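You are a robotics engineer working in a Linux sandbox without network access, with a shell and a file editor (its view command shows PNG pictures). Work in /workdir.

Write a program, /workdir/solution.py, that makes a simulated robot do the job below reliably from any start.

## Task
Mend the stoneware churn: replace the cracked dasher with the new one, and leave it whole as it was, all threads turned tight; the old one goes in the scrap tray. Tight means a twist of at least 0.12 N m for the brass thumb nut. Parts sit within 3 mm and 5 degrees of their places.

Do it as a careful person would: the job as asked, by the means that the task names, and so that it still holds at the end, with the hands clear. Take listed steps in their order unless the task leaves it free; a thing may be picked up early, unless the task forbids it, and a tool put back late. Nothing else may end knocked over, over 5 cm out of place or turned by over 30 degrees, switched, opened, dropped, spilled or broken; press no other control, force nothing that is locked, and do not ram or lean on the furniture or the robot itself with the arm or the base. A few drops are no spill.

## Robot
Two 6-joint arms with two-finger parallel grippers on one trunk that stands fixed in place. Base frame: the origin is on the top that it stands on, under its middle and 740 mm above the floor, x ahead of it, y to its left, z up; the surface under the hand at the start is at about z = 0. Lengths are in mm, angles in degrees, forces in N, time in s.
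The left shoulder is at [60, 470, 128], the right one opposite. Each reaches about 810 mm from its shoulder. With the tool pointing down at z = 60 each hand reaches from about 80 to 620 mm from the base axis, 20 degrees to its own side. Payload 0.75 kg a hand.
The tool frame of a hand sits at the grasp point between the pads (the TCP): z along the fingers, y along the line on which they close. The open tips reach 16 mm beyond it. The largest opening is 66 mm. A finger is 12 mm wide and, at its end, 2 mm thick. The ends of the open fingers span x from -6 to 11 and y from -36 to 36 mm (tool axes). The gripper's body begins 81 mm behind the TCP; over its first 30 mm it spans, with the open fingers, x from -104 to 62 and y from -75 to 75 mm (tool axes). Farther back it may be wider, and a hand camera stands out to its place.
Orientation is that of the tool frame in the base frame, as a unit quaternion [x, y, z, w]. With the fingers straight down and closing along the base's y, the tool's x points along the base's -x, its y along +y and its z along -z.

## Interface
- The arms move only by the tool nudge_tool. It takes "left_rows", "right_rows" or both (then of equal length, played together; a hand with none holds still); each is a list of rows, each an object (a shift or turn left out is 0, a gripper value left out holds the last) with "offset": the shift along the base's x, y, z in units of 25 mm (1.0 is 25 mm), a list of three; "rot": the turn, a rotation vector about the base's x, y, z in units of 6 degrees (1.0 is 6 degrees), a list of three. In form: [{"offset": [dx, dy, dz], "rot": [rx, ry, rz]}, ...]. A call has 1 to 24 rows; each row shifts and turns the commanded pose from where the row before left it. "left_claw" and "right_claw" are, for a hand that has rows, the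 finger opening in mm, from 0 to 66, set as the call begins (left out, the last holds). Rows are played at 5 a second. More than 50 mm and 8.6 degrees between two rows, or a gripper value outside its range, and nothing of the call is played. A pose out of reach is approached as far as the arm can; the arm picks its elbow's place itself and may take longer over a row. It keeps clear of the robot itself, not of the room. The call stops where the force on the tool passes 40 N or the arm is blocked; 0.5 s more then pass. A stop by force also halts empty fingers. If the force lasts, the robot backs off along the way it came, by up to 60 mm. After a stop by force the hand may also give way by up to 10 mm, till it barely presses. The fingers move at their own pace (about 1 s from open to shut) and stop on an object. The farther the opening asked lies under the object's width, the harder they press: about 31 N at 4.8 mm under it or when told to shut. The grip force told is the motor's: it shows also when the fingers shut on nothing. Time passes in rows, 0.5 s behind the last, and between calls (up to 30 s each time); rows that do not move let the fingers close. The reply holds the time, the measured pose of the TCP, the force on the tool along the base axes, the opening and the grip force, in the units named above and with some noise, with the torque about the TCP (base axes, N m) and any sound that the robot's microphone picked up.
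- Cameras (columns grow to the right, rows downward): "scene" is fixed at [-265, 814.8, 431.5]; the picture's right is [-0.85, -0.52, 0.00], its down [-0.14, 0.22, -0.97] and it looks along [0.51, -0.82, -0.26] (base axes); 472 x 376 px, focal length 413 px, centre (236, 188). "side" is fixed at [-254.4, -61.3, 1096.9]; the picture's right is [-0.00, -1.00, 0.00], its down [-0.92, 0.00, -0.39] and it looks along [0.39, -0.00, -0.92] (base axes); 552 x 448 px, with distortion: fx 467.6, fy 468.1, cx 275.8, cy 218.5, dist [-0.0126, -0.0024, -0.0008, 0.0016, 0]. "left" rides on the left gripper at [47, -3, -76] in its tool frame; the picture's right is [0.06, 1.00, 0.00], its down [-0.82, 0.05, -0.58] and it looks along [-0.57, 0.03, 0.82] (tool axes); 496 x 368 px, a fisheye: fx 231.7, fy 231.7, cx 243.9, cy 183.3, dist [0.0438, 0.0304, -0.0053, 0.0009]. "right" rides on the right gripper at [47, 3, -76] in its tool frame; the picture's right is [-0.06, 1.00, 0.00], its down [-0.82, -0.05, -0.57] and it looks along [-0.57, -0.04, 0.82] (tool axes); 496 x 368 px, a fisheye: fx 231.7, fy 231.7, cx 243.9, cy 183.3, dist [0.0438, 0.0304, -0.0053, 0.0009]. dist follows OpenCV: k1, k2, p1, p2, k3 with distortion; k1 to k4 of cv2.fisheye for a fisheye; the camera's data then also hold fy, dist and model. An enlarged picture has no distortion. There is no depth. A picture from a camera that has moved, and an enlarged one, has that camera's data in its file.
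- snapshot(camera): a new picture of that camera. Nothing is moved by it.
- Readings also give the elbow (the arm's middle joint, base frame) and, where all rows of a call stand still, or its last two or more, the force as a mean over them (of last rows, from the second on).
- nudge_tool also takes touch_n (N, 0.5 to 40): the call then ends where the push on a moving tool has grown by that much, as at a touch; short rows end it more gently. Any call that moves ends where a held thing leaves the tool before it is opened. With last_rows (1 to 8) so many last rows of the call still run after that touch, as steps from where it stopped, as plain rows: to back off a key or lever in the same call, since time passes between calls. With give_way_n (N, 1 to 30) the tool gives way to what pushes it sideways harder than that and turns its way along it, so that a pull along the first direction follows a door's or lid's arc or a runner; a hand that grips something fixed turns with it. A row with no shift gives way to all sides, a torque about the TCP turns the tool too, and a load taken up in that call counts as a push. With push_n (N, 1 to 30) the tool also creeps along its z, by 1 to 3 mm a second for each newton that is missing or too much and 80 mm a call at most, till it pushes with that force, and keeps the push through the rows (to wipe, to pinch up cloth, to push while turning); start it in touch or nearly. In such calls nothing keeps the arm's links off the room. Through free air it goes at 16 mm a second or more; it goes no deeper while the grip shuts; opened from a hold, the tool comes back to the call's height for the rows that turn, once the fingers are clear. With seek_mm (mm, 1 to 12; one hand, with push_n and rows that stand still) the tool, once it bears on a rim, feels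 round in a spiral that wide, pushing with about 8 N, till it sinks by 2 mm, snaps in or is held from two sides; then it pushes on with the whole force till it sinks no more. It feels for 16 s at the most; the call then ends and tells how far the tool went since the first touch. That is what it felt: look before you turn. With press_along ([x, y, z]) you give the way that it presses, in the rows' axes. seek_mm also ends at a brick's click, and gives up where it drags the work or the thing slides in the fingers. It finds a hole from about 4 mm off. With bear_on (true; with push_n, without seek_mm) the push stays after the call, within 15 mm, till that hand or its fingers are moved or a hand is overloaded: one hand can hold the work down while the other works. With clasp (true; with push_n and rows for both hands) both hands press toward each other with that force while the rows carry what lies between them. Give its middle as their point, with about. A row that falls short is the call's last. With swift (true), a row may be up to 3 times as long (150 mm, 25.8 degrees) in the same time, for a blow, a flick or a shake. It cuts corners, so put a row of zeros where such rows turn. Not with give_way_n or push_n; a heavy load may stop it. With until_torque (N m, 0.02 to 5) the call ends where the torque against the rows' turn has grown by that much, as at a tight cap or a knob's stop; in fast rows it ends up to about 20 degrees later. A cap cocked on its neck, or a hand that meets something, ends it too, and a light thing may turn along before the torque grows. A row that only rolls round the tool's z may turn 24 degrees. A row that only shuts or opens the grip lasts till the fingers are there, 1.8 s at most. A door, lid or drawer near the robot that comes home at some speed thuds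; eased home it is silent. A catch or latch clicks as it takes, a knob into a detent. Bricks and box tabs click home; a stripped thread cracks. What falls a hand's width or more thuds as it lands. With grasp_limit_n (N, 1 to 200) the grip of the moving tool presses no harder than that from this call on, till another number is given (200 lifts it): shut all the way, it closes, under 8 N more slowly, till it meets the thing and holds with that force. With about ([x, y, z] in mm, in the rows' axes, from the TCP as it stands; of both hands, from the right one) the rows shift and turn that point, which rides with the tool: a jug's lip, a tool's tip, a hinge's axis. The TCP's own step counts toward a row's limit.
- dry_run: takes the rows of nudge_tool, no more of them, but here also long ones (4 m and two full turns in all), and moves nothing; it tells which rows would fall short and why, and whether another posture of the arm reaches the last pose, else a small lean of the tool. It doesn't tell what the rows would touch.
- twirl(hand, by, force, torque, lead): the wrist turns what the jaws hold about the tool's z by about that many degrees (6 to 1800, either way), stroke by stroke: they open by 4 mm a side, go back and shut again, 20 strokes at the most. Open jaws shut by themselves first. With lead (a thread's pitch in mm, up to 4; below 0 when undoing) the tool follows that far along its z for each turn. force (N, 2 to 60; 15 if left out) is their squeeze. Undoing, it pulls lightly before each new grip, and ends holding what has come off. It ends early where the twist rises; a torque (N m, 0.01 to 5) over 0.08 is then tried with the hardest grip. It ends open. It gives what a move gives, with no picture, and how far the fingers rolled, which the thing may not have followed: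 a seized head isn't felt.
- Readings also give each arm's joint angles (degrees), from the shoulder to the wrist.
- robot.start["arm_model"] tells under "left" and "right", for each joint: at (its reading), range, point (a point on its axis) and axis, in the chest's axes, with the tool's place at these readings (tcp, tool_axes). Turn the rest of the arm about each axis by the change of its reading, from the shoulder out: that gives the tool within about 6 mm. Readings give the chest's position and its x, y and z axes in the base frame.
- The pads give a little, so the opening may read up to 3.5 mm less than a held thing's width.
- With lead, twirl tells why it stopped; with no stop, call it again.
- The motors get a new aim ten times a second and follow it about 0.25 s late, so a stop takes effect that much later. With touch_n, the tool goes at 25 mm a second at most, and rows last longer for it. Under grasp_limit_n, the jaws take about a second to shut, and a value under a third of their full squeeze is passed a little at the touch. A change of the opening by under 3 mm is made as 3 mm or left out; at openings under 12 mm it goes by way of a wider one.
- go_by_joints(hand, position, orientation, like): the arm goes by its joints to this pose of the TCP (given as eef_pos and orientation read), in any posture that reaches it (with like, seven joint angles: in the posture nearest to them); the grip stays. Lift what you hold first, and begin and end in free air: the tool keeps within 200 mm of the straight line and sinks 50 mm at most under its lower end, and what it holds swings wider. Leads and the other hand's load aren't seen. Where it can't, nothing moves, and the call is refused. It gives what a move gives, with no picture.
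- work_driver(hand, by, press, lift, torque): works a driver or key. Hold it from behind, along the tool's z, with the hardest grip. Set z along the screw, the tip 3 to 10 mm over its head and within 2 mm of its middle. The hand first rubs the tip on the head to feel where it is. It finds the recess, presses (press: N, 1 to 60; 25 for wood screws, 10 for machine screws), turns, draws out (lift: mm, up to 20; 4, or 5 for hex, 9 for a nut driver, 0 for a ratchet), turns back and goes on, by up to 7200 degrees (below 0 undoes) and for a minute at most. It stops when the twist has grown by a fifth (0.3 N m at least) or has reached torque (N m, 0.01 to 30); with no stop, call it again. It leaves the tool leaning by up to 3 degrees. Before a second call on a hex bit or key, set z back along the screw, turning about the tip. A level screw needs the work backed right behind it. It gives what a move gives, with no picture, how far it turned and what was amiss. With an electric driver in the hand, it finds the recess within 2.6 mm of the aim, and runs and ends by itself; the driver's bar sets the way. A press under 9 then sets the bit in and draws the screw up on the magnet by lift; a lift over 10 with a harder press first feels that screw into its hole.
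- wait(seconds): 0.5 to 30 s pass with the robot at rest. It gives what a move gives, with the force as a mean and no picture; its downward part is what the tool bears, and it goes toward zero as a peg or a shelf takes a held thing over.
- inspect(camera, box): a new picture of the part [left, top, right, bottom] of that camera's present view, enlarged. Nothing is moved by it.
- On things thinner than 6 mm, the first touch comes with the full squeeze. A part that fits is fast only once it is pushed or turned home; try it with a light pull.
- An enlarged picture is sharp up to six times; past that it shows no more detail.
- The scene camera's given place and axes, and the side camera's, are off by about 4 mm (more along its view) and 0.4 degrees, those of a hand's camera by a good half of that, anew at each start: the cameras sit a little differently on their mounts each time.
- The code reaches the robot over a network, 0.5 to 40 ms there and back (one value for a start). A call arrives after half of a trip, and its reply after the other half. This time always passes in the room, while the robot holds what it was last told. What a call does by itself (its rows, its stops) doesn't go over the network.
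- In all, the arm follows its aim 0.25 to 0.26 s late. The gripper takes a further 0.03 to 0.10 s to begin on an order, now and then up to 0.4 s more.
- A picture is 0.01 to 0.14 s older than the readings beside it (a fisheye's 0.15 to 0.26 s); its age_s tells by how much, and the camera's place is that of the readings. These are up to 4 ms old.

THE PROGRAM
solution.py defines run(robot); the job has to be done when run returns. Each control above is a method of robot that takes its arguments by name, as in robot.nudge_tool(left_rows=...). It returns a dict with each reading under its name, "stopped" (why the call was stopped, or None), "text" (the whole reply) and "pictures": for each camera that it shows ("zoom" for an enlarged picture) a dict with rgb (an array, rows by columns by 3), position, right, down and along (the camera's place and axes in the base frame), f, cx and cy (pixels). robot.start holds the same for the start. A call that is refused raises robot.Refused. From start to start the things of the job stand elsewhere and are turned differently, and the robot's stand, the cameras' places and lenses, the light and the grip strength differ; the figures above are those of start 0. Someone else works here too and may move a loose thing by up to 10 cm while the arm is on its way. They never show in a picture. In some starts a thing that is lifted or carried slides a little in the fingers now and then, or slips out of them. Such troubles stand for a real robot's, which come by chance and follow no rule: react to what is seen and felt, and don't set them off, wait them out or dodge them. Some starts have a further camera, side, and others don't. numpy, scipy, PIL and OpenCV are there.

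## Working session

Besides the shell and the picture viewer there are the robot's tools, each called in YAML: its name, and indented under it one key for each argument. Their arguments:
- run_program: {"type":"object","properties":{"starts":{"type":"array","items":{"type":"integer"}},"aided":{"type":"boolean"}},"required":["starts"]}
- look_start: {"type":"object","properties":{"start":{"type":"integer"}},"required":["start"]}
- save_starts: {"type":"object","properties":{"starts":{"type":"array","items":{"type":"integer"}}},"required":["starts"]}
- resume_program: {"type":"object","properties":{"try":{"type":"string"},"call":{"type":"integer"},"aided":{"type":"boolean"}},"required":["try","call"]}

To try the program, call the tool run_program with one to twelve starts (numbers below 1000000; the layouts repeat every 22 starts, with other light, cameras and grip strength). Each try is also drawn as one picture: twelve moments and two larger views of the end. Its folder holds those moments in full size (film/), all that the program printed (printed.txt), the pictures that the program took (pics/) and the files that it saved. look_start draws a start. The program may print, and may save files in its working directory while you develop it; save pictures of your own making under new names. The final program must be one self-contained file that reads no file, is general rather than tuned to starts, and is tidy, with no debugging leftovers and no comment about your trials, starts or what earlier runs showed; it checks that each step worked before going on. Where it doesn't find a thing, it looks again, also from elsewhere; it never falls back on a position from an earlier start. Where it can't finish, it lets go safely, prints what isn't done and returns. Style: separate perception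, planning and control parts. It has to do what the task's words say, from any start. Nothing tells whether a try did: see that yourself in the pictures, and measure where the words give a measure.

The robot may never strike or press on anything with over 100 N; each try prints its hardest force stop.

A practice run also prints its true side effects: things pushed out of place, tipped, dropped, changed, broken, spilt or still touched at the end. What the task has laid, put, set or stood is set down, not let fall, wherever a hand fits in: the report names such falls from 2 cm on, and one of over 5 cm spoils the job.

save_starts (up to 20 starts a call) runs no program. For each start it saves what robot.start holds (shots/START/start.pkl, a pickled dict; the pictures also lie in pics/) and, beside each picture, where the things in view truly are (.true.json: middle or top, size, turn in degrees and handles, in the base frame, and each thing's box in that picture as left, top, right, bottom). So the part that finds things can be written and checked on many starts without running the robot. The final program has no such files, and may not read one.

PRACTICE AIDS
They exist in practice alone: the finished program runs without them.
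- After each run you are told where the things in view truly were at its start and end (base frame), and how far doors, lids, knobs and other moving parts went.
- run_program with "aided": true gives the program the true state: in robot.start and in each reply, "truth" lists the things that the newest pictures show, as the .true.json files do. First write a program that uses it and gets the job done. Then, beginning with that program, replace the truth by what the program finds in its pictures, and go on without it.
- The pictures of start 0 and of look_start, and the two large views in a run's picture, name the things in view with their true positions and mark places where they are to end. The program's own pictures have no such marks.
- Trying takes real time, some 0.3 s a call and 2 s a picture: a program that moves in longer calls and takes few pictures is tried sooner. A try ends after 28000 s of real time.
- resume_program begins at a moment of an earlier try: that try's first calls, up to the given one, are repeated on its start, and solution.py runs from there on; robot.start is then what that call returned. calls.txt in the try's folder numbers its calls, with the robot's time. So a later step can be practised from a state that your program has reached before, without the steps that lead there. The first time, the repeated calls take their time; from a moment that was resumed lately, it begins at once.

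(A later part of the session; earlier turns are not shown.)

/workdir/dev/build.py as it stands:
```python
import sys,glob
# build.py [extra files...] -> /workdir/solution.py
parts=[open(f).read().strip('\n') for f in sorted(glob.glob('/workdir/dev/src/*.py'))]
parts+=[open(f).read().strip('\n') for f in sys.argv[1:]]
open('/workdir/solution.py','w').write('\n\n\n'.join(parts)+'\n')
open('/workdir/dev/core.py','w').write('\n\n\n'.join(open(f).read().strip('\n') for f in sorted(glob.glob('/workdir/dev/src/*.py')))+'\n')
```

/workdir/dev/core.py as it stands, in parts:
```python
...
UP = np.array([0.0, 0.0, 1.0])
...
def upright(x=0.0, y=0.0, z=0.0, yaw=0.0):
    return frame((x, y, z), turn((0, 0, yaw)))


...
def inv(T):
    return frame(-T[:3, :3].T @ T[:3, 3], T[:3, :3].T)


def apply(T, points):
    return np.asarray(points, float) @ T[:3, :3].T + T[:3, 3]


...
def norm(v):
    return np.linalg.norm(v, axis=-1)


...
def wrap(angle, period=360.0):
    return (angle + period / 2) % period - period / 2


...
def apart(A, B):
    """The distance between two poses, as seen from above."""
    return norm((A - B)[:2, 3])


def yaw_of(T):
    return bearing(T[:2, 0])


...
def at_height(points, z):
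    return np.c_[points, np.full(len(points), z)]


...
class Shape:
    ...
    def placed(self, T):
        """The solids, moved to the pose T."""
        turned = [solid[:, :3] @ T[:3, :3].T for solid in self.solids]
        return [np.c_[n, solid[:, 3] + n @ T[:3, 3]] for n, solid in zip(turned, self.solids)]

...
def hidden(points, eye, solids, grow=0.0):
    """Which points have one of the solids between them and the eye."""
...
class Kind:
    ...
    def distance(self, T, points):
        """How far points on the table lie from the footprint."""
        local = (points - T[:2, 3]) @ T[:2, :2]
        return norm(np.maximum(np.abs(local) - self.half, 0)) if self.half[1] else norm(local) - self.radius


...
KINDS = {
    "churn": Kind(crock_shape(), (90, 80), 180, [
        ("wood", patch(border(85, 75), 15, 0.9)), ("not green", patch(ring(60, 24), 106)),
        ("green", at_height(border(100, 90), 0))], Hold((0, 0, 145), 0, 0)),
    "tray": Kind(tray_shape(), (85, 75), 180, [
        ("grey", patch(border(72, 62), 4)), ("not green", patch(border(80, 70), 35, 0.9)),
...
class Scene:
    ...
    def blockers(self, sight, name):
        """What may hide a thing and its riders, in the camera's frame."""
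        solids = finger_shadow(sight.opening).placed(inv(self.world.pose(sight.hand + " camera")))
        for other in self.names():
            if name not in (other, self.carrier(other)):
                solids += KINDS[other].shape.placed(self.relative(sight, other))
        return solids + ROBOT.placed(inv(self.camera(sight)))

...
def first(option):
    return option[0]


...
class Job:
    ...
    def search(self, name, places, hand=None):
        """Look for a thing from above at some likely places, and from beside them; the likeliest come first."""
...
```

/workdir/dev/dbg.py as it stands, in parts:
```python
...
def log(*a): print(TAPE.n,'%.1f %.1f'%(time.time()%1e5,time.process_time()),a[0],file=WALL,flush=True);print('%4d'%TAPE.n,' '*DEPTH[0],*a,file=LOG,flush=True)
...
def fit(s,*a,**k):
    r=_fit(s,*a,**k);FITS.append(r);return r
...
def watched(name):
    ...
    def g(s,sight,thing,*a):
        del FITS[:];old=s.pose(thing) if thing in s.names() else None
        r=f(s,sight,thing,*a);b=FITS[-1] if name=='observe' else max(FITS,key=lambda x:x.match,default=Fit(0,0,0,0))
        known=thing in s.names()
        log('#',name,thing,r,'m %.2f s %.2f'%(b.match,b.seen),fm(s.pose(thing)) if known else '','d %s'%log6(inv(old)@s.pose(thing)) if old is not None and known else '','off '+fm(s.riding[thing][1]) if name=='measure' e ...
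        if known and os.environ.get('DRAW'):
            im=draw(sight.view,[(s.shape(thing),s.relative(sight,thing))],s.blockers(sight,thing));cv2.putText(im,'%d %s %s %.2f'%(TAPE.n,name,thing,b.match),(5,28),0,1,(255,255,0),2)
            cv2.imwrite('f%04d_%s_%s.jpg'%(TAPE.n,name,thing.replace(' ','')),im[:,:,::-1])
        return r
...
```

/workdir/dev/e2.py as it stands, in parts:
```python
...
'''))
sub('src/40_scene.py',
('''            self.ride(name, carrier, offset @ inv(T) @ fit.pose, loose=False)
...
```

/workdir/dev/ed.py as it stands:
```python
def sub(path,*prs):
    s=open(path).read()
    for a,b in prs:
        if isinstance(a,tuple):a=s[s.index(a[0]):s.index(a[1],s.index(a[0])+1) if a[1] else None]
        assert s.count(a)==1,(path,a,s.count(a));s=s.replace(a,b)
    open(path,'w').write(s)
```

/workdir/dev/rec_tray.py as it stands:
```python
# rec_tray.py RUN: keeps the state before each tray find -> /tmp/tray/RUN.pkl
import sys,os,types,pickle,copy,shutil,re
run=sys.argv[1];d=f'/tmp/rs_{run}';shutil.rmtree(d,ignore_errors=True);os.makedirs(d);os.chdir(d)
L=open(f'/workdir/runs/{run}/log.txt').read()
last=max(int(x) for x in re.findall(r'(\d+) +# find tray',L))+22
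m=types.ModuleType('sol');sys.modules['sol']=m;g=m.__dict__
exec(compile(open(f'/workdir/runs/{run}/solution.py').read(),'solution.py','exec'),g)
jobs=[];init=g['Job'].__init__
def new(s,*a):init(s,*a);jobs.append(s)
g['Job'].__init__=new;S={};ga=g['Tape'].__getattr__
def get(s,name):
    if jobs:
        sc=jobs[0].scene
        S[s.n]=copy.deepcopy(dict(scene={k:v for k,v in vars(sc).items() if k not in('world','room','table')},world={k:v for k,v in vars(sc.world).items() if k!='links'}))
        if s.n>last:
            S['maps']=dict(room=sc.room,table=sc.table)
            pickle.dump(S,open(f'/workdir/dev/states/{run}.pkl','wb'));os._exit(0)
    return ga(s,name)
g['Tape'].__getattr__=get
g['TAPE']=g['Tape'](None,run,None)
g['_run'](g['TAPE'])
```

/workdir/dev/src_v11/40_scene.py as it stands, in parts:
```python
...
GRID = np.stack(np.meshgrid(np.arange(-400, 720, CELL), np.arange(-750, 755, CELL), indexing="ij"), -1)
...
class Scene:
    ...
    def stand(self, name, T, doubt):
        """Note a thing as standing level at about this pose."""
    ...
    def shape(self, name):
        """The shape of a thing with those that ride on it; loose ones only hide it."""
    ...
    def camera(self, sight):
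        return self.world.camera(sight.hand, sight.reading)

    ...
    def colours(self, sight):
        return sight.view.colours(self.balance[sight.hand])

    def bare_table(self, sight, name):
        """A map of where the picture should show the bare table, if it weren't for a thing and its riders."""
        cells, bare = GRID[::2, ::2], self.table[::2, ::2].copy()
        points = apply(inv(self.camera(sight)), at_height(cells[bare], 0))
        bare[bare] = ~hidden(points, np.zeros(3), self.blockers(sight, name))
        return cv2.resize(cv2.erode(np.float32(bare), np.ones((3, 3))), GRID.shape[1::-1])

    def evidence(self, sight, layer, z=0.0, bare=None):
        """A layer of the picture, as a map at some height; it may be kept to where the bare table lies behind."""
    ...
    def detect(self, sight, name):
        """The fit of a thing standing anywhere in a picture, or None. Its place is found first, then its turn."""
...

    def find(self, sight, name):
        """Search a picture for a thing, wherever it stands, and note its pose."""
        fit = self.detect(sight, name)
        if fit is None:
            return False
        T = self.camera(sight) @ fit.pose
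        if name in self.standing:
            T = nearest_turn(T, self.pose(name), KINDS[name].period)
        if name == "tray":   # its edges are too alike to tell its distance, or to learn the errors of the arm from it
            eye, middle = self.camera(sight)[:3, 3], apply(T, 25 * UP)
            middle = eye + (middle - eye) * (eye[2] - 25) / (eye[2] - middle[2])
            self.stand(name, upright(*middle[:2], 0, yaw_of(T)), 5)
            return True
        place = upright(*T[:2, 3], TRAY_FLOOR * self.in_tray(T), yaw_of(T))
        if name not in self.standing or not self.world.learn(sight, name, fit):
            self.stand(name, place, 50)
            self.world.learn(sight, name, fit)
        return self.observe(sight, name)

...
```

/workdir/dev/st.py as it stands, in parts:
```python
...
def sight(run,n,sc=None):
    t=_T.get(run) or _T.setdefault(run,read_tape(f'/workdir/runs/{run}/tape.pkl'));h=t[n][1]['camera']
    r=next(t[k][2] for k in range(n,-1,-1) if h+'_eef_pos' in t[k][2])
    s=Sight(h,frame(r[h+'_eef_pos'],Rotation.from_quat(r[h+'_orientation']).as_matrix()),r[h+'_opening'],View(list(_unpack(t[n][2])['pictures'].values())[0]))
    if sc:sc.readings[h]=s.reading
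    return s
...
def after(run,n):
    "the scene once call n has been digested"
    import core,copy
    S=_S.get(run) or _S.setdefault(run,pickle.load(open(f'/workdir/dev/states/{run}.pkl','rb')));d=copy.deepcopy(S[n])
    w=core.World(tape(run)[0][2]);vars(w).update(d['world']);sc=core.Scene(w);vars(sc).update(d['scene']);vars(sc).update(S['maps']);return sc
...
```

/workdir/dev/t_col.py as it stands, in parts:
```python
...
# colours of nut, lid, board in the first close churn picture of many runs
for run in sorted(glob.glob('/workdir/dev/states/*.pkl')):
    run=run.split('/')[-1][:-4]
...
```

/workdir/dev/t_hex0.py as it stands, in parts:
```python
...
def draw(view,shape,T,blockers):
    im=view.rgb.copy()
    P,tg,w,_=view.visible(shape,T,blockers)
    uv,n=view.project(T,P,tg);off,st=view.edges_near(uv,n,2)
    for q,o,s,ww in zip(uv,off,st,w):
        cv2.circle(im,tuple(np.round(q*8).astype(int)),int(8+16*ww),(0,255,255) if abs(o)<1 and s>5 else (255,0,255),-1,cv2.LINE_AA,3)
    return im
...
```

```bash
cd /workdir/dev; export OMP_NUM_THREADS=1 OPENBLAS_NUM_THREADS=1; cat > e7.py <<'EOF'
from ed import sub
sub('src/40_scene.py',
('''    def find(self, sight, name):
''','''    def covering(self, sight, name, T):
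        """Near a standing pose of a thing, the one at which it covers most of what isn't bare table, and least of what is."""
        kind, eye, near = KINDS[name], self.camera(sight)[:3, 3], norm(GRID - T[:2, 3]) < 250
        cells, green = GRID[near], self.evidence(sight, self.colours(sight)["green"], 0, self.bare_table(sight, name))[near]

        def covered_green(T):
            return green[hidden(at_height(cells, 2), eye, kind.shape.placed(T)) | (kind.distance(T, cells) == 0)].sum()

        for step in (12, 12, 6, 6, 3, 3):
            T = min([T @ upright(x, y, 0, yaw) for x, y in product((0, -step, step), repeat=2)
                     for yaw in (0, -step / 2, step / 2, 90)], key=covered_green)
        return T

    def find(self, sight, name):
'''),
('''        if name == "tray":   # its edges are too alike to tell its distance, or to learn the errors of the arm from it
            eye, middle = self.camera(sight)[:3, 3], apply(T, 25 * UP)
            middle = eye + (middle - eye) * (eye[2] - 25) / (eye[2] - middle[2])
            self.stand(name, upright(*middle[:2], 0, yaw_of(T)), 5)
''','''        if name == "tray":   # its edges are too alike to tell its place, or to learn the errors of the arm from it
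            self.stand(name, self.covering(sight, name, upright(*T[:2, 3], 0, yaw_of(T))), 5)
'''))
EOF
python e7.py; python build.py dbg.py tape.py; ls states | grep -c 080
cat > t_tray6.py <<'EOF'
from st import *
import re,sys,core,time,glob
np.set_printoptions(precision=0,suppress=True,linewidth=200)
def ray(C,T):
    eye,mid=C[:3,3],apply(T,25*UP);mid=eye+(mid-eye)*(eye[2]-25)/(eye[2]-mid[2]);return upright(*mid[:2],0,yaw_of(T))
runs=[os.path.basename(p)[:-4] for p in sorted(glob.glob('states/*.pkl')) if re.search(sys.argv[1],p)]
for run in runs:
    L=open(f'/workdir/runs/{run}/log.txt').read()
    ns=[int(x) for x in re.findall(r'(\d+) +# find tray',L)]
    for n in ns:
      try:
        sc=after(run,n-1);s=sight(run,n,sc);C=sc.camera(s);fit=sc.detect(s,'tray')
        if fit is None:print(run,n,'none');continue
        T=C@fit.pose;t0=time.time();G=sc.covering(s,'tray',upright(*T[:2,3],0,yaw_of(T)));R=ray(C,T)
        print(run,n,s.hand[0],'m %.2f s %.2f'%(fit.match,fit.seen),'ray',R[:2,3],'%.0f'%(yaw_of(R)%180),'cover',G[:2,3],'%.0f'%(yaw_of(G)%180),'d',G[:2,3]-R[:2,3],'%.0f'%wrap(yaw_of(G)-yaw_of(R),180),'%.2fs'%(time.time()-t0),flush=True)
      except Exception as e:print(run,n,repr(e))
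EOF
python t_tray6.py '08[04]_|07[01]_'
```

```text
2
070_start22 29 r m 0.89 s 1.00 ray [  99. -240.] 108 cover [  96. -234.] 108 d [-2.  6.] 0 0.64s
070_start22 191 r m 0.84 s 0.68 ray [  99. -226.] 106 cover [  97. -238.] 106 d [ -2. -12.] 0 0.72s
070_start38 29 r m 0.96 s 1.00 ray [ 227. -267.] 57 cover [ 226. -269.] 57 d [-1. -1.] 0 0.74s
070_start39 30 l m 0.96 s 1.00 ray [ 92. 246.] 89 cover [ 95. 243.] 89 d [ 3. -3.] 0 0.63s
070_start39 197 l m 1.00 s 0.59 ray [ 88. 239.] 90 cover [ 89. 240.] 90 d [1. 1.] 0 0.67s
070_start40 28 l m 0.98 s 1.00 ray [ 46. 236.] 103 cover [ 49. 236.] 103 d [ 3. -0.] 0 0.60s
070_start40 173 l m 0.97 s 0.79 ray [ 43. 238.] 101 cover [ 37. 258.] 103 d [-5. 20.] 2 1.09s
070_start41 28 l m 0.98 s 1.00 ray [ 91. 254.] 57 cover [ 87. 260.] 57 d [-4.  6.] 0 0.71s
070_start41 201 l m 1.00 s 0.68 ray [ 99. 248.] 59 cover [100. 250.] 59 d [1. 2.] 0 0.70s
070_start43 29 r m 0.98 s 1.00 ray [ 291. -293.] 102 cover [ 289. -293.] 102 d [-2.  0.] 0 0.64s
070_start43 173 r m 0.98 s 0.80 ray [ 288. -291.] 103 cover [ 285. -290.] 103 d [-2.  1.] 0 0.68s
070_start46 29 r m 0.98 s 1.00 ray [ 246. -316.] 91 cover [ 244. -315.] 89 d [-2.  0.] -2 0.62s
070_start46 171 r m 1.00 s 0.80 ray [ 244. -313.] 93 cover [ 247. -314.] 93 d [ 3. -1.] 0 0.63s
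070_start48 29 r m 0.93 s 1.00 ray [ 291. -292.] 122 cover [ 288. -291.] 120 d [-3.  2.] -2 0.65s
070_start48 177 r m 0.94 s 0.59 ray [ 288. -292.] 120 cover [ 285. -292.] 120 d [-3.  1.] 0 0.78s
070_start53 29 r m 1.00 s 1.00 ray [ 232. -299.] 93 cover [ 231. -299.] 95 d [-1.  0.] 2 1.03s
070_start53 170 r m 0.92 s 0.93 ray [ 236. -292.] 92 cover [ 237. -299.] 90 d [ 0. -7.] -2 1.10s
070_start56 28 l m 0.98 s 1.00 ray [134. 265.] 98 cover [134. 264.] 98 d [-0. -1.] 0 1.08s
070_start56 167 l m 0.97 s 0.80 ray [131. 265.] 98 cover [133. 265.] 98 d [ 2. -1.] 0 0.70s
070_start58 29 r m 0.98 s 1.00 ray [ 241. -185.] 59 cover [ 238. -185.] 58 d [-3.  0.] -2 0.60s
070_start58 199 r m 0.94 s 0.61 ray [ 243. -186.] 60 cover [ 239. -187.] 60 d [-3. -1.] 0 0.61s
070_start59 28 l m 0.98 s 1.00 ray [ 63. 254.] 82 cover [ 63. 254.] 82 d [0. 0.] 0 0.59s
070_start59 197 l m 0.74 s 0.55 ray [ 57. 258.] 173 cover [ 53. 249.] 86 d [-4. -9.] -87 0.63s
071_start66 29 r m 0.91 s 1.00 ray [  99. -238.] 109 cover [  97. -235.] 109 d [-1.  3.] 0 0.60s
071_start66 199 r m 0.90 s 0.90 ray [ 101. -232.] 107 cover [ 102. -234.] 107 d [ 1. -2.] 0 0.82s
071_start69 29 r m 0.98 s 1.00 ray [ 273. -221.] 103 cover [ 271. -221.] 103 d [-2.  0.] 0 0.66s
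071_start69 171 r m 0.89 s 0.81 ray [ 271. -215.] 105 cover [ 277. -216.] 105 d [ 6. -1.] 0 0.72s
071_start70 29 r m 0.98 s 1.00 ray [ 288. -296.] 122 cover [ 287. -296.] 122 d [-2. -1.] 0 0.95s
071_start70 174 r m 0.95 s 0.75 ray [ 288. -294.] 121 cover [ 284. -293.] 121 d [-3.  1.] 0 0.66s
080_start100 28 l m 0.96 s 1.00 ray [130. 267.] 98 cover [133. 267.] 98 d [ 3. -0.] 0 0.65s
080_start100 169 l m 0.96 s 0.83 ray [132. 266.] 98 cover [137. 266.] 98 d [ 5. -0.] 0 0.64s
080_start101 29 r m 0.98 s 1.00 ray [ 245. -240.] 106 cover [ 243. -240.] 106 d [-2.  0.] 0 0.70s
080_start101 209 r m 0.95 s 0.71 ray [ 243. -239.] 105 cover [ 242. -240.] 105 d [-1. -1.] 0 0.83s
084_start109 29 r m 0.96 s 1.00 ray [ 290. -292.] 102 cover [ 288. -292.] 102 d [-2.  0.] 0 0.72s
084_start109 174 r m 0.84 s 0.75 ray [ 290. -291.] 101 cover [ 291. -292.] 101 d [ 1. -1.] 0 0.66s
084_start111 29 r m 0.96 s 1.00 ray [ 223. -189.] 95 cover [ 224. -190.] 95 d [ 0. -1.] 0 0.66s
084_start111 171 r m 0.92 s 0.60 ray [ 204. -179.] 95 cover [ 237. -177.] 95 d [33.  3.] 0 0.73s
084_start111 181 r m 0.98 s 0.97 ray [ 237. -178.] 95 cover [ 239. -176.] 95 d [2. 1.] 0 0.63s
084_start111 185 r m 0.94 s 0.78 ray [ 237. -178.] 95 cover [ 236. -178.] 95 d [-2.  0.] 0 0.62s
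084_start112 29 r m 0.95 s 1.00 ray [ 247. -315.] 91 cover [ 245. -312.] 91 d [-2.  3.] 0 0.59s
084_start112 171 r m 0.86 s 0.68 ray [ 230. -321.] 3 cover [ 242. -315.] 91 d [12.  6.] 88 0.63s
084_start117 29 r m 0.91 s 1.00 ray [ 170. -220.] 82 cover [ 168. -219.] 82 d [-2.  1.] 0 0.62s
084_start117 218 r m 0.99 s 0.80 ray [ 171. -214.] 82 cover [ 171. -213.] 82 d [0. 0.] 0 0.72s
```

```bash
cd /workdir/dev; export OMP_NUM_THREADS=1 OPENBLAS_NUM_THREADS=1; cat > t_tray7.py <<'EOF'
from st import *
import re,sys
from core import GRID,hidden,at_height
np.set_printoptions(precision=1,suppress=True,linewidth=200)
ims=[]
for a in sys.argv[1:]:
    run,n=a.split(':');n=int(n)
    sc=after(run,n-1);s=sight(run,n,sc);fit=sc.detect(s,'tray');C=sc.camera(s);T=C@fit.pose
    G=sc.covering(s,'tray',upright(*T[:2,3],0,yaw_of(T)))
    g=sc.evidence(s,sc.colours(s)['green'],0,sc.bare_table(s,'tray'));kind=KINDS['tray']
    cov=(hidden(at_height(GRID.reshape(-1,2),2),C[:3,3],kind.shape.placed(G))|(kind.distance(G,GRID.reshape(-1,2))==0)).reshape(g.shape)
    m=np.uint8(np.dstack([127-127*g,127+127*g,255*cov]));i,j=((G[:2,3]-GRID[0,0])/5).astype(int)
    m=cv2.resize(np.pad(m,((50,50),(50,50),(0,0)))[i:i+100,j:j+100],(552,552),interpolation=cv2.INTER_NEAREST)
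    ims.append(np.hstack([cv2.resize(draw(s.view,[(sc.shape('tray'),inv(C)@G)],sc.blockers(s,'tray'),2),(744,552)),m]))
cv2.imwrite('/workdir/view/a.png',np.vstack(ims)[...,::-1])
EOF
python t_tray7.py 070_start40:173 070_start59:197;  ls states | grep -c 080
```

```text
5
```

View /workdir/view/a.png

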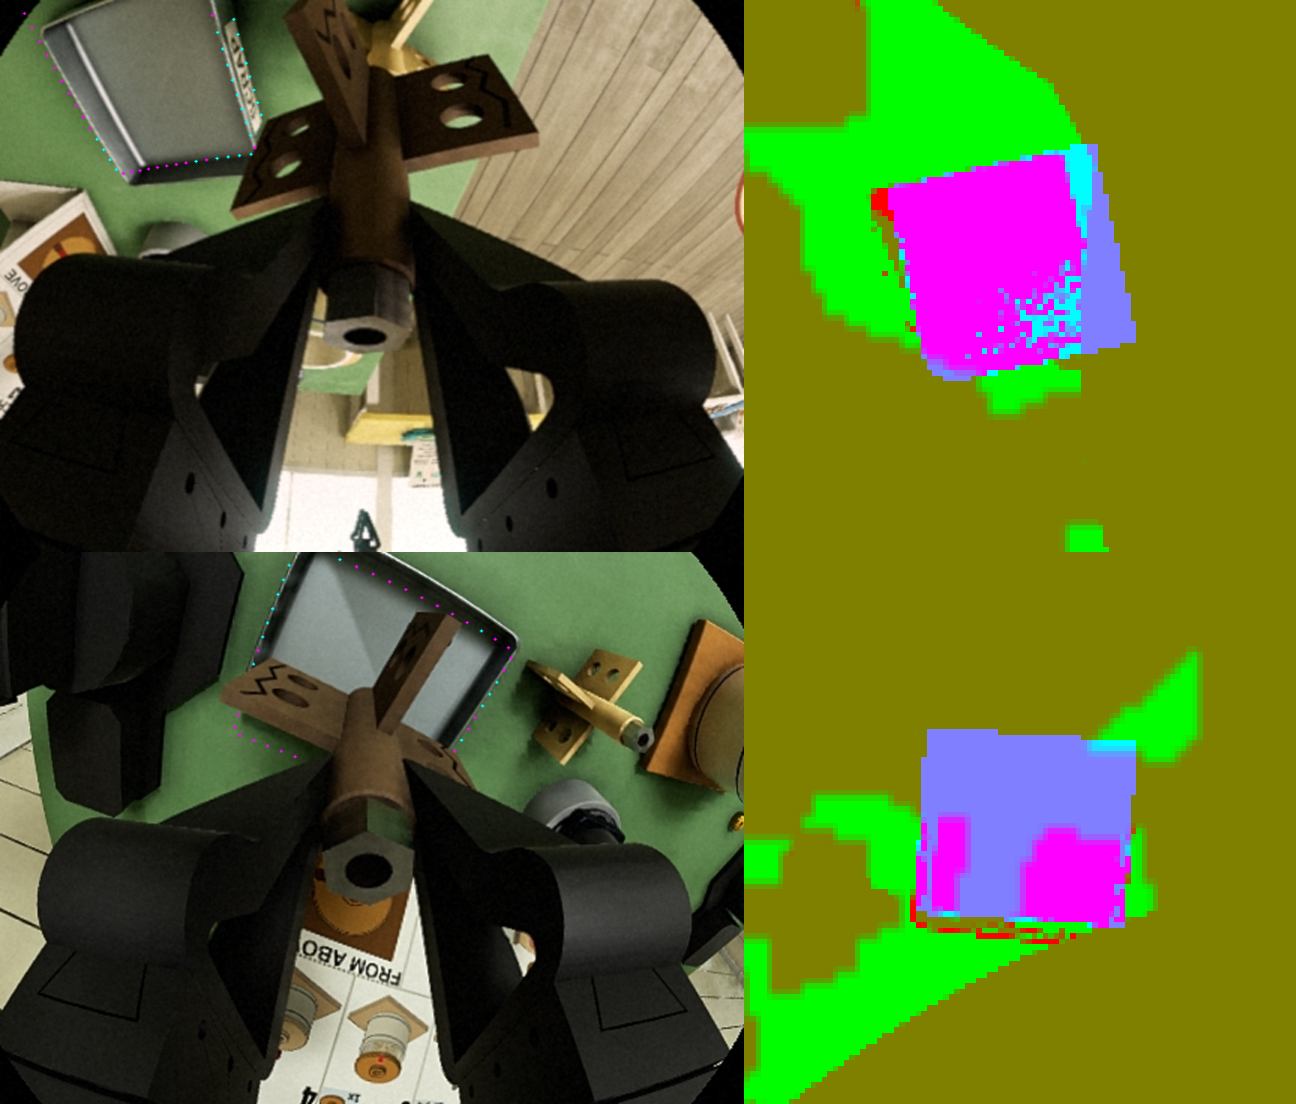

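```bash
cd /workdir/dev; export OMP_NUM_THREADS=1 OPENBLAS_NUM_THREADS=1; ls states | grep -c 080
cat > t_tray8.py <<'EOF'
from st import *
import re,sys,core,time,glob
from core import GRID,hidden,at_height,product
np.set_printoptions(precision=0,suppress=True,linewidth=200)
def ray(C,T):
    eye,mid=C[:3,3],apply(T,25*UP);mid=eye+(mid-eye)*(eye[2]-25)/(eye[2]-mid[2]);return upright(*mid[:2],0,yaw_of(T))
runs=[os.path.basename(p)[:-4] for p in sorted(glob.glob('states/*.pkl')) if re.search(sys.argv[1],p)]
kind=KINDS['tray']
for run in runs:
    L=open(f'/workdir/runs/{run}/log.txt').read()
    ns=[int(x) for x in re.findall(r'(\d+) +# find tray',L)];first=None
    for n in ns:
      try:
        sc=after(run,n-1);s=sight(run,n,sc);C=sc.camera(s);fit=sc.detect(s,'tray')
        if fit is None:print(run,n,'none');continue
        R=ray(C,C@fit.pose);near=norm(GRID-R[:2,3])<250;cells=GRID[near];bare=sc.bare_table(s,'tray');g=sc.colours(s)['green'];out=[]
        if first is None:first=R;continue
        for layer in (g,np.float32(np.where(g==0,-1,g))):
            e=sc.evidence(s,layer,0,bare)[near]
            f=lambda T:e[hidden(at_height(cells,2),C[:3,3],kind.shape.placed(T))|(kind.distance(T,cells)==0)].sum()
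            T=R
            for step in (12,12,6,6,3):T=min([T@upright(x,y,0,yaw) for x,y in product((0,-step,step),repeat=2) for yaw in (0,-step/2,step/2,90)],key=f)
            out.append('| %s %3.0f gain %4.0f of %4.0f'%(T[:2,3]-first[:2,3],wrap(yaw_of(T)-yaw_of(first),180),f(R)-f(T),-f(T)))
        print(run,n,'m %.2f s %.2f'%(fit.match,fit.seen),'ray',R[:2,3]-first[:2,3],'%.0f'%wrap(yaw_of(R)-yaw_of(first),180),*out,flush=True)
      except Exception as e:print(run,n,repr(e))
EOF
python t_tray8.py '08[04]_|07[01]_'
```

```text
6
070_start22 191 m 0.84 s 0.68 ray [ 0. 14.] -2 | [0. 4.]  -2 gain   81 of  622 | [0. 4.]  -2 gain   81 of  643
070_start39 197 m 1.00 s 0.59 ray [-4. -7.] 1 | [-4. -7.]   2 gain    7 of  332 | [-4. -7.]   2 gain    7 of  397
070_start40 173 m 0.97 s 0.79 ray [-4.  2.] -2 | [-8. 23.]  -2 gain   44 of  865 | [-5. 11.]  -0 gain   26 of  878
070_start41 201 m 1.00 s 0.68 ray [ 7. -6.] 2 | [ 9. -3.]   2 gain    5 of  560 | [ 4. -0.]   2 gain   13 of  592
070_start43 173 m 0.98 s 0.80 ray [-3.  1.] 1 | [-3.  1.]   1 gain    0 of 1246 | [-3.  1.]   1 gain    0 of 1246
070_start46 171 m 1.00 s 0.80 ray [-2.  3.] 2 | [ 1. -0.]   2 gain   19 of 1086 | [ 1. -0.]   2 gain   19 of 1104
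070_start48 177 m 0.94 s 0.59 ray [-2. -0.] -1 | [-6.  1.]  -1 gain   13 of  569 | [-6.  1.]  -1 gain   13 of  623
070_start53 170 m 0.92 s 0.93 ray [5. 7.] -1 | [5. 1.]  -3 gain   49 of 1283 | [5. 1.]  -3 gain   49 of 1290
070_start56 167 m 0.97 s 0.80 ray [-3.  0.] -0 | [-20.  -3.]  -2 gain   35 of  822 | [-14.  -2.]  -2 gain   20 of 1036
070_start58 199 m 0.94 s 0.61 ray [ 1. -0.] 0 | [-3. -1.]  -1 gain   14 of  375 | [-3. -1.]  -1 gain   14 of  446
070_start59 197 m 0.74 s 0.55 ray [-6.  4.] -89 | [-7. -8.]   7 gain   66 of  350 | [ 8. -3.]  -1 gain  119 of  432
071_start66 199 m 0.90 s 0.90 ray [2. 6.] -1 | [3. 3.]   0 gain   12 of 1215 | [3. 3.]   0 gain   12 of 1215
071_start69 171 m 0.89 s 0.81 ray [-2.  6.] 2 | [5. 4.]   1 gain   65 of 1026 | [5. 4.]   1 gain   65 of 1068
071_start70 174 m 0.95 s 0.75 ray [-1.  2.] -1 | [-3.  0.]  -1 gain    3 of  638 | [-3.  0.]  -1 gain    3 of  657
080_start100 169 m 0.96 s 0.83 ray [ 2. -0.] -1 | [-16.  -3.]  -2 gain   40 of  817 | [-16.  -3.]  -2 gain   45 of  910
080_start101 209 m 0.95 s 0.71 ray [-2.  1.] -1 | [-2.  1.]  -1 gain    0 of  388 | [-2.  1.]  -1 gain    0 of  470
080_start103 193 m 0.97 s 0.61 ray [ 11. -10.] -89 | [15. -7.] -89 gain   13 of  367 | [10.  3.]   3 gain   25 of  444
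080_start104 208 m 0.89 s 0.82 ray [ 3. -1.] -2 | [4. 2.]  -2 gain    1 of 1100 | [4. 2.]  -2 gain    1 of 1139
080_start105 192 m 1.00 s 0.57 ray [-5. -3.] 1 | [-5. -3.]   1 gain    0 of  306 | [-5. -3.]   1 gain    0 of  338
084_start109 174 m 0.84 s 0.75 ray [0. 0.] -1 | [ 1. -3.]   1 gain   11 of 1257 | [ 1. -3.]   1 gain   15 of 1275
084_start111 171 m 0.92 s 0.60 ray [-20.   9.] -0 | [13. 12.]  -0 gain  273 of 1192 | [13. 12.]  -0 gain  277 of 1221
084_start111 181 m 0.98 s 0.97 ray [13. 11.] 0 | [16. 11.]   0 gain   24 of 1307 | [16. 11.]   0 gain   24 of 1336
084_start111 185 m 0.94 s 0.78 ray [14. 11.] -0 | [14. 11.]   1 gain    2 of 1177 | [14. 11.]   1 gain    2 of 1193
084_start112 171 m 0.86 s 0.68 ray [-18.  -5.] -88 | [-6.  1.]   0 gain   99 of 1003 | [-6.  1.]   0 gain   99 of 1003
084_start117 218 m 0.99 s 0.80 ray [1. 6.] 1 | [1. 6.]   1 gain    0 of 1085 | [1. 6.]   1 gain    0 of 1143
```

```bash
cd /workdir/dev; export OMP_NUM_THREADS=1 OPENBLAS_NUM_THREADS=1; cp src_v11/40_scene.py src/40_scene.py; cat > e7.py <<'EOF'
from ed import sub
sub('src/40_scene.py',
('''    def find(self, sight, name):
''','''    def tray_pose(self, sight, fitted):
        """Where the tray stands, given a fit of its edges, which are too alike to tell its distance.

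        One of them may even be taken for another; then a pose nearby covers clearly more of what isn't bare table.
        """
        kind, eye, middle = KINDS["tray"], self.camera(sight)[:3, 3], apply(fitted, 25 * UP)
        middle = eye + (middle - eye) * (eye[2] - 25) / (eye[2] - middle[2])
        near = norm(GRID - middle[:2]) < 250
        cells, green = GRID[near], self.evidence(sight, self.colours(sight)["green"], 0, self.bare_table(sight, "tray"))[near]

        def cover(T):
            return -green[hidden(at_height(cells, 2), eye, kind.shape.placed(T)) | (kind.distance(T, cells) == 0)].sum()

        place = best = upright(*middle[:2], 0, yaw_of(fitted))
        for step in (12, 12, 6, 6, 3):
            best = max([best @ upright(x, y, 0, yaw) for x, y in product((0, -step, step), repeat=2)
                        for yaw in (0, -step / 2, step / 2, 90)], key=cover)
        return best if cover(best) > 1.08 * cover(place) else place

    def find(self, sight, name):
'''),
('''        if name == "tray":   # its edges are too alike to tell its distance, or to learn the errors of the arm from it
            eye, middle = self.camera(sight)[:3, 3], apply(T, 25 * UP)
            middle = eye + (middle - eye) * (eye[2] - 25) / (eye[2] - middle[2])
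            self.stand(name, upright(*middle[:2], 0, yaw_of(T)), 5)
''','''        if name == "tray":   # too unsure a mark to learn the errors of the arm from
            self.stand(name, self.tray_pose(sight, T), 5)
'''))
EOF
python e7.py; python build.py dbg.py tape.py
cat > t_tray6.py <<'EOF'
from st import *
import re,sys,core,time,glob
np.set_printoptions(precision=0,suppress=True,linewidth=200)
def ray(C,T):
    eye,mid=C[:3,3],apply(T,25*UP);mid=eye+(mid-eye)*(eye[2]-25)/(eye[2]-mid[2]);return upright(*mid[:2],0,yaw_of(T))
runs=[os.path.basename(p)[:-4] for p in sorted(glob.glob('states/*.pkl')) if re.search(sys.argv[1],p)]
N=0
for run in runs:
    L=open(f'/workdir/runs/{run}/log.txt').read()
    ns=[int(x) for x in re.findall(r'(\d+) +# find tray',L)];first=None
    for n in ns:
      try:
        sc=after(run,n-1);s=sight(run,n,sc);C=sc.camera(s);fit=sc.detect(s,'tray')
        if fit is None:print(run,n,'none');continue
        T=C@fit.pose;G=sc.tray_pose(s,T);R=ray(C,T);N+=1
        if first is None:first=G
        if apart(G,R)>.1 or apart(G,first)>10:print(run,n,s.hand[0],'m %.2f s %.2f'%(fit.match,fit.seen),'ray',R[:2,3]-first[:2,3],'new',G[:2,3]-first[:2,3],'%.0f'%wrap(yaw_of(G)-yaw_of(first),180),flush=True)
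      except Exception as e:print(run,n,repr(e))
print(N)
EOF
python t_tray6.py '08[04]_|07[01]_'; ls states | grep -c 080; cd ..; python tools/l.py 084_start117 122 175 | cut -c1-200
```

```text
070_start22 191 r m 0.84 s 0.68 ray [ 0. 14.] new [0. 4.] -2
070_start59 197 l m 0.74 s 0.55 ray [-6.  4.] new [-7. -8.] 7
080_start103 28 l m 0.89 s 1.00 ray [-8.  4.] new [0. 0.] 0
080_start107 228 l m 0.97 s 0.64 ray [11. -6.] new [11. -6.] 2
084_start111 171 r m 0.92 s 0.60 ray [-20.   9.] new [13. 12.] -0
084_start111 181 r m 0.98 s 0.97 ray [13. 11.] new [13. 11.] 0
084_start111 185 r m 0.94 s 0.78 ray [14. 11.] new [14. 11.] -0
084_start112 171 r m 0.86 s 0.68 ray [-18.  -5.] new [-6.  1.] 0
54
11
122 # observe churn m 0.86 s 0.77 <[216 115.8 0]|-59 t0.0> d [0 0.1 0 0 0 0.1]
122 < regard sight
123 # measure lid m 0.91 s 0.89 <[216.4 116.4 100.5]|-59 t0.2> d [0 0.2 0.3 0.2 0.1 0] off <[-0.3 0.6 100.5]|-0 t0.2>
124  l s25.0 <[218.1 114.3 163.5]|114 t0.6> [1 -2 5] gap 26.5 [-0.9 0.2] lag 0.0 push -1
125  l s15.9 <[217.2 113.2 147]|114 t0.6> [2 -2 5] gap 10.0 [0 1.3] lag 0.0 push -0
126  l s6.0 <[216.5 114.5 141.1]|114 t0.6> [1 -3 5] gap 4.1 [0.7 -0.1] lag 0.0 push -1
127  l s3.6 <[217.8 114.4 138]|114 t0.6> [0 -3 4] gap 1.0 [-0.6 0.1] lag 0.5 push -1
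128  l grip <[218.2 114.4 137.8]|114 t0.8> F [0 1 0] Tz -0.06 op 45.1
128 > lift left lid
129  l s4.0 <[217.3 115.5 138.7]|114 t0.9> [-2 6 -6] gap 65.5 [1 -1.1] lag 3.0 push -2
130  l s4.0 <[218.4 115 142.1]|114 t1.1> [-2 6 -8] gap 62.2 [-0.2 -0.6] lag 3.7 push -1
131  l s4.0 <[218.4 115.2 143.5]|114 t1.2> [-2 4 -7] gap 60.8 [-0.2 -0.8] lag 6.3 push -2
132  l s22.0 <[217 114.2 162.7]|114 t1.3> [-1 2 -8] gap 61.6 [1.3 0.2] lag 9.1 push -1
133  l step <[219.3 114.9 188.6]|114 t1.0> F [-1 1 1] Tz 0.02 op 0.0 stopped in row 1 (left hand): the held thing left the tool; the commanded pose is now the measured one
133 ! lift Trouble('the hand was stopped')
133 ! bring Trouble('the hand was stopped')
133 > recover lid
133 > withdraw left
135  l relax <[219.3 114.9 188.6]|114 t1.0> F [1 -1 0] Tz 0.02 op 16.0
136  l s25.0 <[218.5 116 209.8]|114 t1.4> [0 0 -7] gap 48.9 [0.5 -1.3] lag 3.9 push -2
137  l s25.0 <[218.4 114.7 237.2]|114 t1.1> [0 3 -8] gap 21.5 [0.1 -0.4] lag 0.0 push -1
138  l s12.9 <[217.7 115.6 251.1]|113 t1.0> [-1 4 -7] gap 7.5 [0.7 -1.4] lag 0.0 push -2
138 > locate lid
138 > hunt lid <[217.5 117 151.4]|-60 t0.4>
138 > over_churn left 0 260
138 > over left [216 115.7 260] 0
138 < over <[216 115.7 260]|114 t0.0>
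138 < over_churn <[216 115.7 260]|114 t0.0>
138 > face left churn <[216 115.7 260]|114 t0.0> 66
139  l travel <[215.9 116 258.7]|114 t0.4> F [-2 2 -7] Tz -0.03 op 66.1
140 # observe churn m 0.91 s 1.00 <[215.9 115.9 0]|-59 t0.0> d [-0.1 -0.1 0 0 0 0.3]
140 # find_on_churn lid m 0.97 s 0.98 <[216.3 116.7 99.9]|1 t0.5> d [-0.5 0.8 -0.1 0.1 0.5 59.9]
141 # measure lid m 0.93 s 0.97 <[216.2 117.4 99.3]|1 t0.3> d [-0.1 0.7 -0.6 0 -0.3 0] off <[-1.1 1.1 99.3]|60 t0.3>
141 > bring lid table
141 > take_hold left lid <[217.1 115.4 135.8]|114 t0.0>
141 > regard left churn <[217.1 115.4 190.8]|114 t0.0> 64
141 > face left churn <[217.1 115.4 190.8]|114 t0.0> 64
142  l travel <[217 115.6 189.5]|114 t0.2> F [0 -1 3] Tz 0.01 op 66.1
143 # observe churn m 0.77 s 0.78 <[216.1 115.8 0]|-59 t0.0> d [0.2 0.1 0 0 0 0]
143 < regard sight
144 # measure lid m 0.94 s 0.89 <[216.6 117.1 100.3]|1 t0.2> d [0.2 -0.1 1 -0.1 -0.1 0] off <[-0.9 1.2 100.3]|60 t0.2>
145  l s25.0 <[217.9 115.1 165.4]|114 t0.0> [2 -3 5] gap 28.6 [-0.5 0.1] lag 0.0 push -1
146  l s17.2 <[217.1 115.3 147.8]|114 t0.2> [1 -2 4] gap 11.0 [0.3 -0.1] lag 0.0 push -1
147  l s6.6 <[217.8 114.7 141]|114 t0.2> [1 -2 4] gap 4.2 [-0.4 0.5] lag 0.0 push -1
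148  l s3.7 <[217.9 114.7 137]|114 t0.1> [1 -3 5] gap 0.2 [-0.4 0.5] lag 0.0 push -1
149  l grip <[218 114.6 136.7]|114 t0.1> F [0 0 0] Tz 0.00 op 44.5
149 > lift left lid
150  l s4.0 <[217.6 115.6 138.5]|114 t0.6> [-2 7 -5] gap 64.9 [0.4 -1] lag 2.2 push -4
151  l s4.0 <[217.2 116.1 141.6]|114 t0.8> [0 4 -5] gap 61.8 [0.8 -1.4] lag 3.1 push -4
152  l s4.0 <[217.5 115.5 143.5]|114 t0.7> [-2 5 -7] gap 59.9 [0.5 -0.9] lag 5.2 push -2
153  l s22.0 <[217.7 115.3 162.1]|114 t1.1> [-2 1 -8] gap 61.4 [0.3 -0.7] lag 8.7 push -2
154  l s22.0 <[217.8 114.6 183.4]|114 t0.6> [0 1 -8] gap 40.0 [0.2 0] lag 0.0 push -1
155  l s22.0 <[218.2 114.3 205.9]|114 t0.8> [-1 1 -9] gap 17.5 [-0.2 0.4] lag 0.0 push -0
156  l pause <[218.3 114.2 207.3]|114 t0.8> F [0 0 -8] Tz 0.01 op 44.0
157 # measure lid m 0.93 s 0.68 <[217.7 115.8 170.6]|1 t1.0> d [0.9 -1.3 -0.3 -1.4 -1 0] off <[1.2 0 36.7]|113 t1.7>
157 > set_down left lid <[360 510 0]|8 t0.0> None
158  l travel <[361.8 512.3 84.2]|-179 t1.8> F [2 -1 4] Tz 0.01 op 44.0
159 # measure lid m 0.99 s 0.68 <[359.5 512.3 47.5]|68 t0.6> d [0 0 -0.1 0.1 -0.1 0] off <[1.2 0 36.7]|113 t1.7>
160  l s25.0 <[362.3 510.7 58.5]|-179 t2.1> [3 1 2] gap 21.8 [-0.1 -0.4] lag 0.0 push -3
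161  l s13.1 <[361.9 510.9 44.2]|-179 t2.1> [2 1 4] gap 7.5 [0.3 -0.6] lag 0.0 push -2
162  l s3.0 <[362.3 509.2 40.4]|-179 t2.5> [2 -1 3] gap 8.7 [-0.1 1.2] lag 0.0 push -2
163  l s3.0 <[362.2 509.3 38.3]|-180 t2.0> [1 0 11] gap 6.6 [0 1] lag 0.9 push 5
164  l s3.0 <[362.2 509.4 38.1]|-180 t2.0> [-3 -2 22] gap 6.4 [0 1] lag 3.7 push 17
164 > let_go left lid
165  l relax <[362.3 509.3 38.3]|-180 t1.9> F [-2 0 5] Tz 0.03 op 44.0
166  l let_go <[361.8 509.3 94.9]|-180 t2.7> F [-1 0 -7] Tz 0.00 op 64.1
167 # observe lid m 0.96 s 0.92 <[360 508.8 0.1]|67 t0.0> d [0 -0.2 0.1 0 0 0]
167 < attempt
167 > attempt step old dasher
167 > bring old dasher tray
167 > take_hold left old dasher <[216.9 114.1 115.9]|114 t0.0>
167 > regard left churn <[216.9 114.1 170.9]|114 t0.0> 42
167 > face left churn <[216.9 114.1 170.9]|114 t0.0> 42
168  l travel <[196.1 161.9 168]|114 t0.5> F [-2 9 -4] Tz -0.05 op 42.0
169 # observe churn m 0.86 s 0.84 <[215.9 116.2 -0.1]|-59 t0.0> d [-0.3 0 0 0 0 0.3]
169 < regard sight
170  l travel <[215 116.3 169.4]|114 t0.6> F [-4 11 -4] Tz -0.05 op 42.0
171 # observe churn m 0.87 s 0.70 <[216 116.7 -0]|-59 t0.0> d [-0.4 0.3 0 0 0 0.2]
172  l s25.0 <[217.5 115.1 145.2]|114 t0.5> [1 -2 4] gap 29.3 [-0.7 -0.2] lag 0.0 push -1
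173  l s17.6 <[217 114.2 127.1]|114 t0.3> [1 -3 4] gap 11.2 [-0.2 0.6] lag 0.0 push -1
174  l s6.7 <[216.7 114.6 119]|114 t0.3> [2 -2 4] gap 3.1 [0.1 0.2] lag 0.0 push -1
175  l s2.6 <[216.8 114.8 116.3]|114 t0.3> [1 -2 4] gap 0.4 [0 0] lag 0.0 push -1
```

```bash
cd /workdir/dev; pkill -f rec_tray.py; pkill xargs; cp -r src src_v12; python build.py; cp ../solution.py plain_v12.py; python -m py_compile ../solution.py; grep -n -i -E 'truth|open\(|pickle|debug|tape|start [0-9]|trial|earlier' ../solution.py; sed -n 1,45p ../solution.py; awk 'length>135' ../solution.py | wc -l
```

```text
"""Replace the cracked dasher of the stoneware churn.

Lengths are in mm and angles in degrees; a pose is a 4 x 4 matrix.
"""
from dataclasses import dataclass
from functools import partial
from itertools import product
from typing import NamedTuple

import cv2
import numpy as np
from scipy.spatial.transform import Rotation

HANDS = ("left", "right")
UP = np.array([0.0, 0.0, 1.0])


class Trouble(Exception):
    """A step that did not work."""


# ============================================================================
# Geometry
# ============================================================================

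def frame(place=(0, 0, 0), axes=np.eye(3)):
    T = np.eye(4)
    T[:3, :3], T[:3, 3] = axes, place
    return T


def turn(rotation_vector):
    return cv2.Rodrigues(np.radians(np.asarray(rotation_vector, float)))[0]


def turn_of(axes):
    return Rotation.from_matrix(axes).as_rotvec(degrees=True)


def upright(x=0.0, y=0.0, z=0.0, yaw=0.0):
    return frame((x, y, z), turn((0, 0, yaw)))


def raised(T, height):
    return upright(z=height) @ T
4
```

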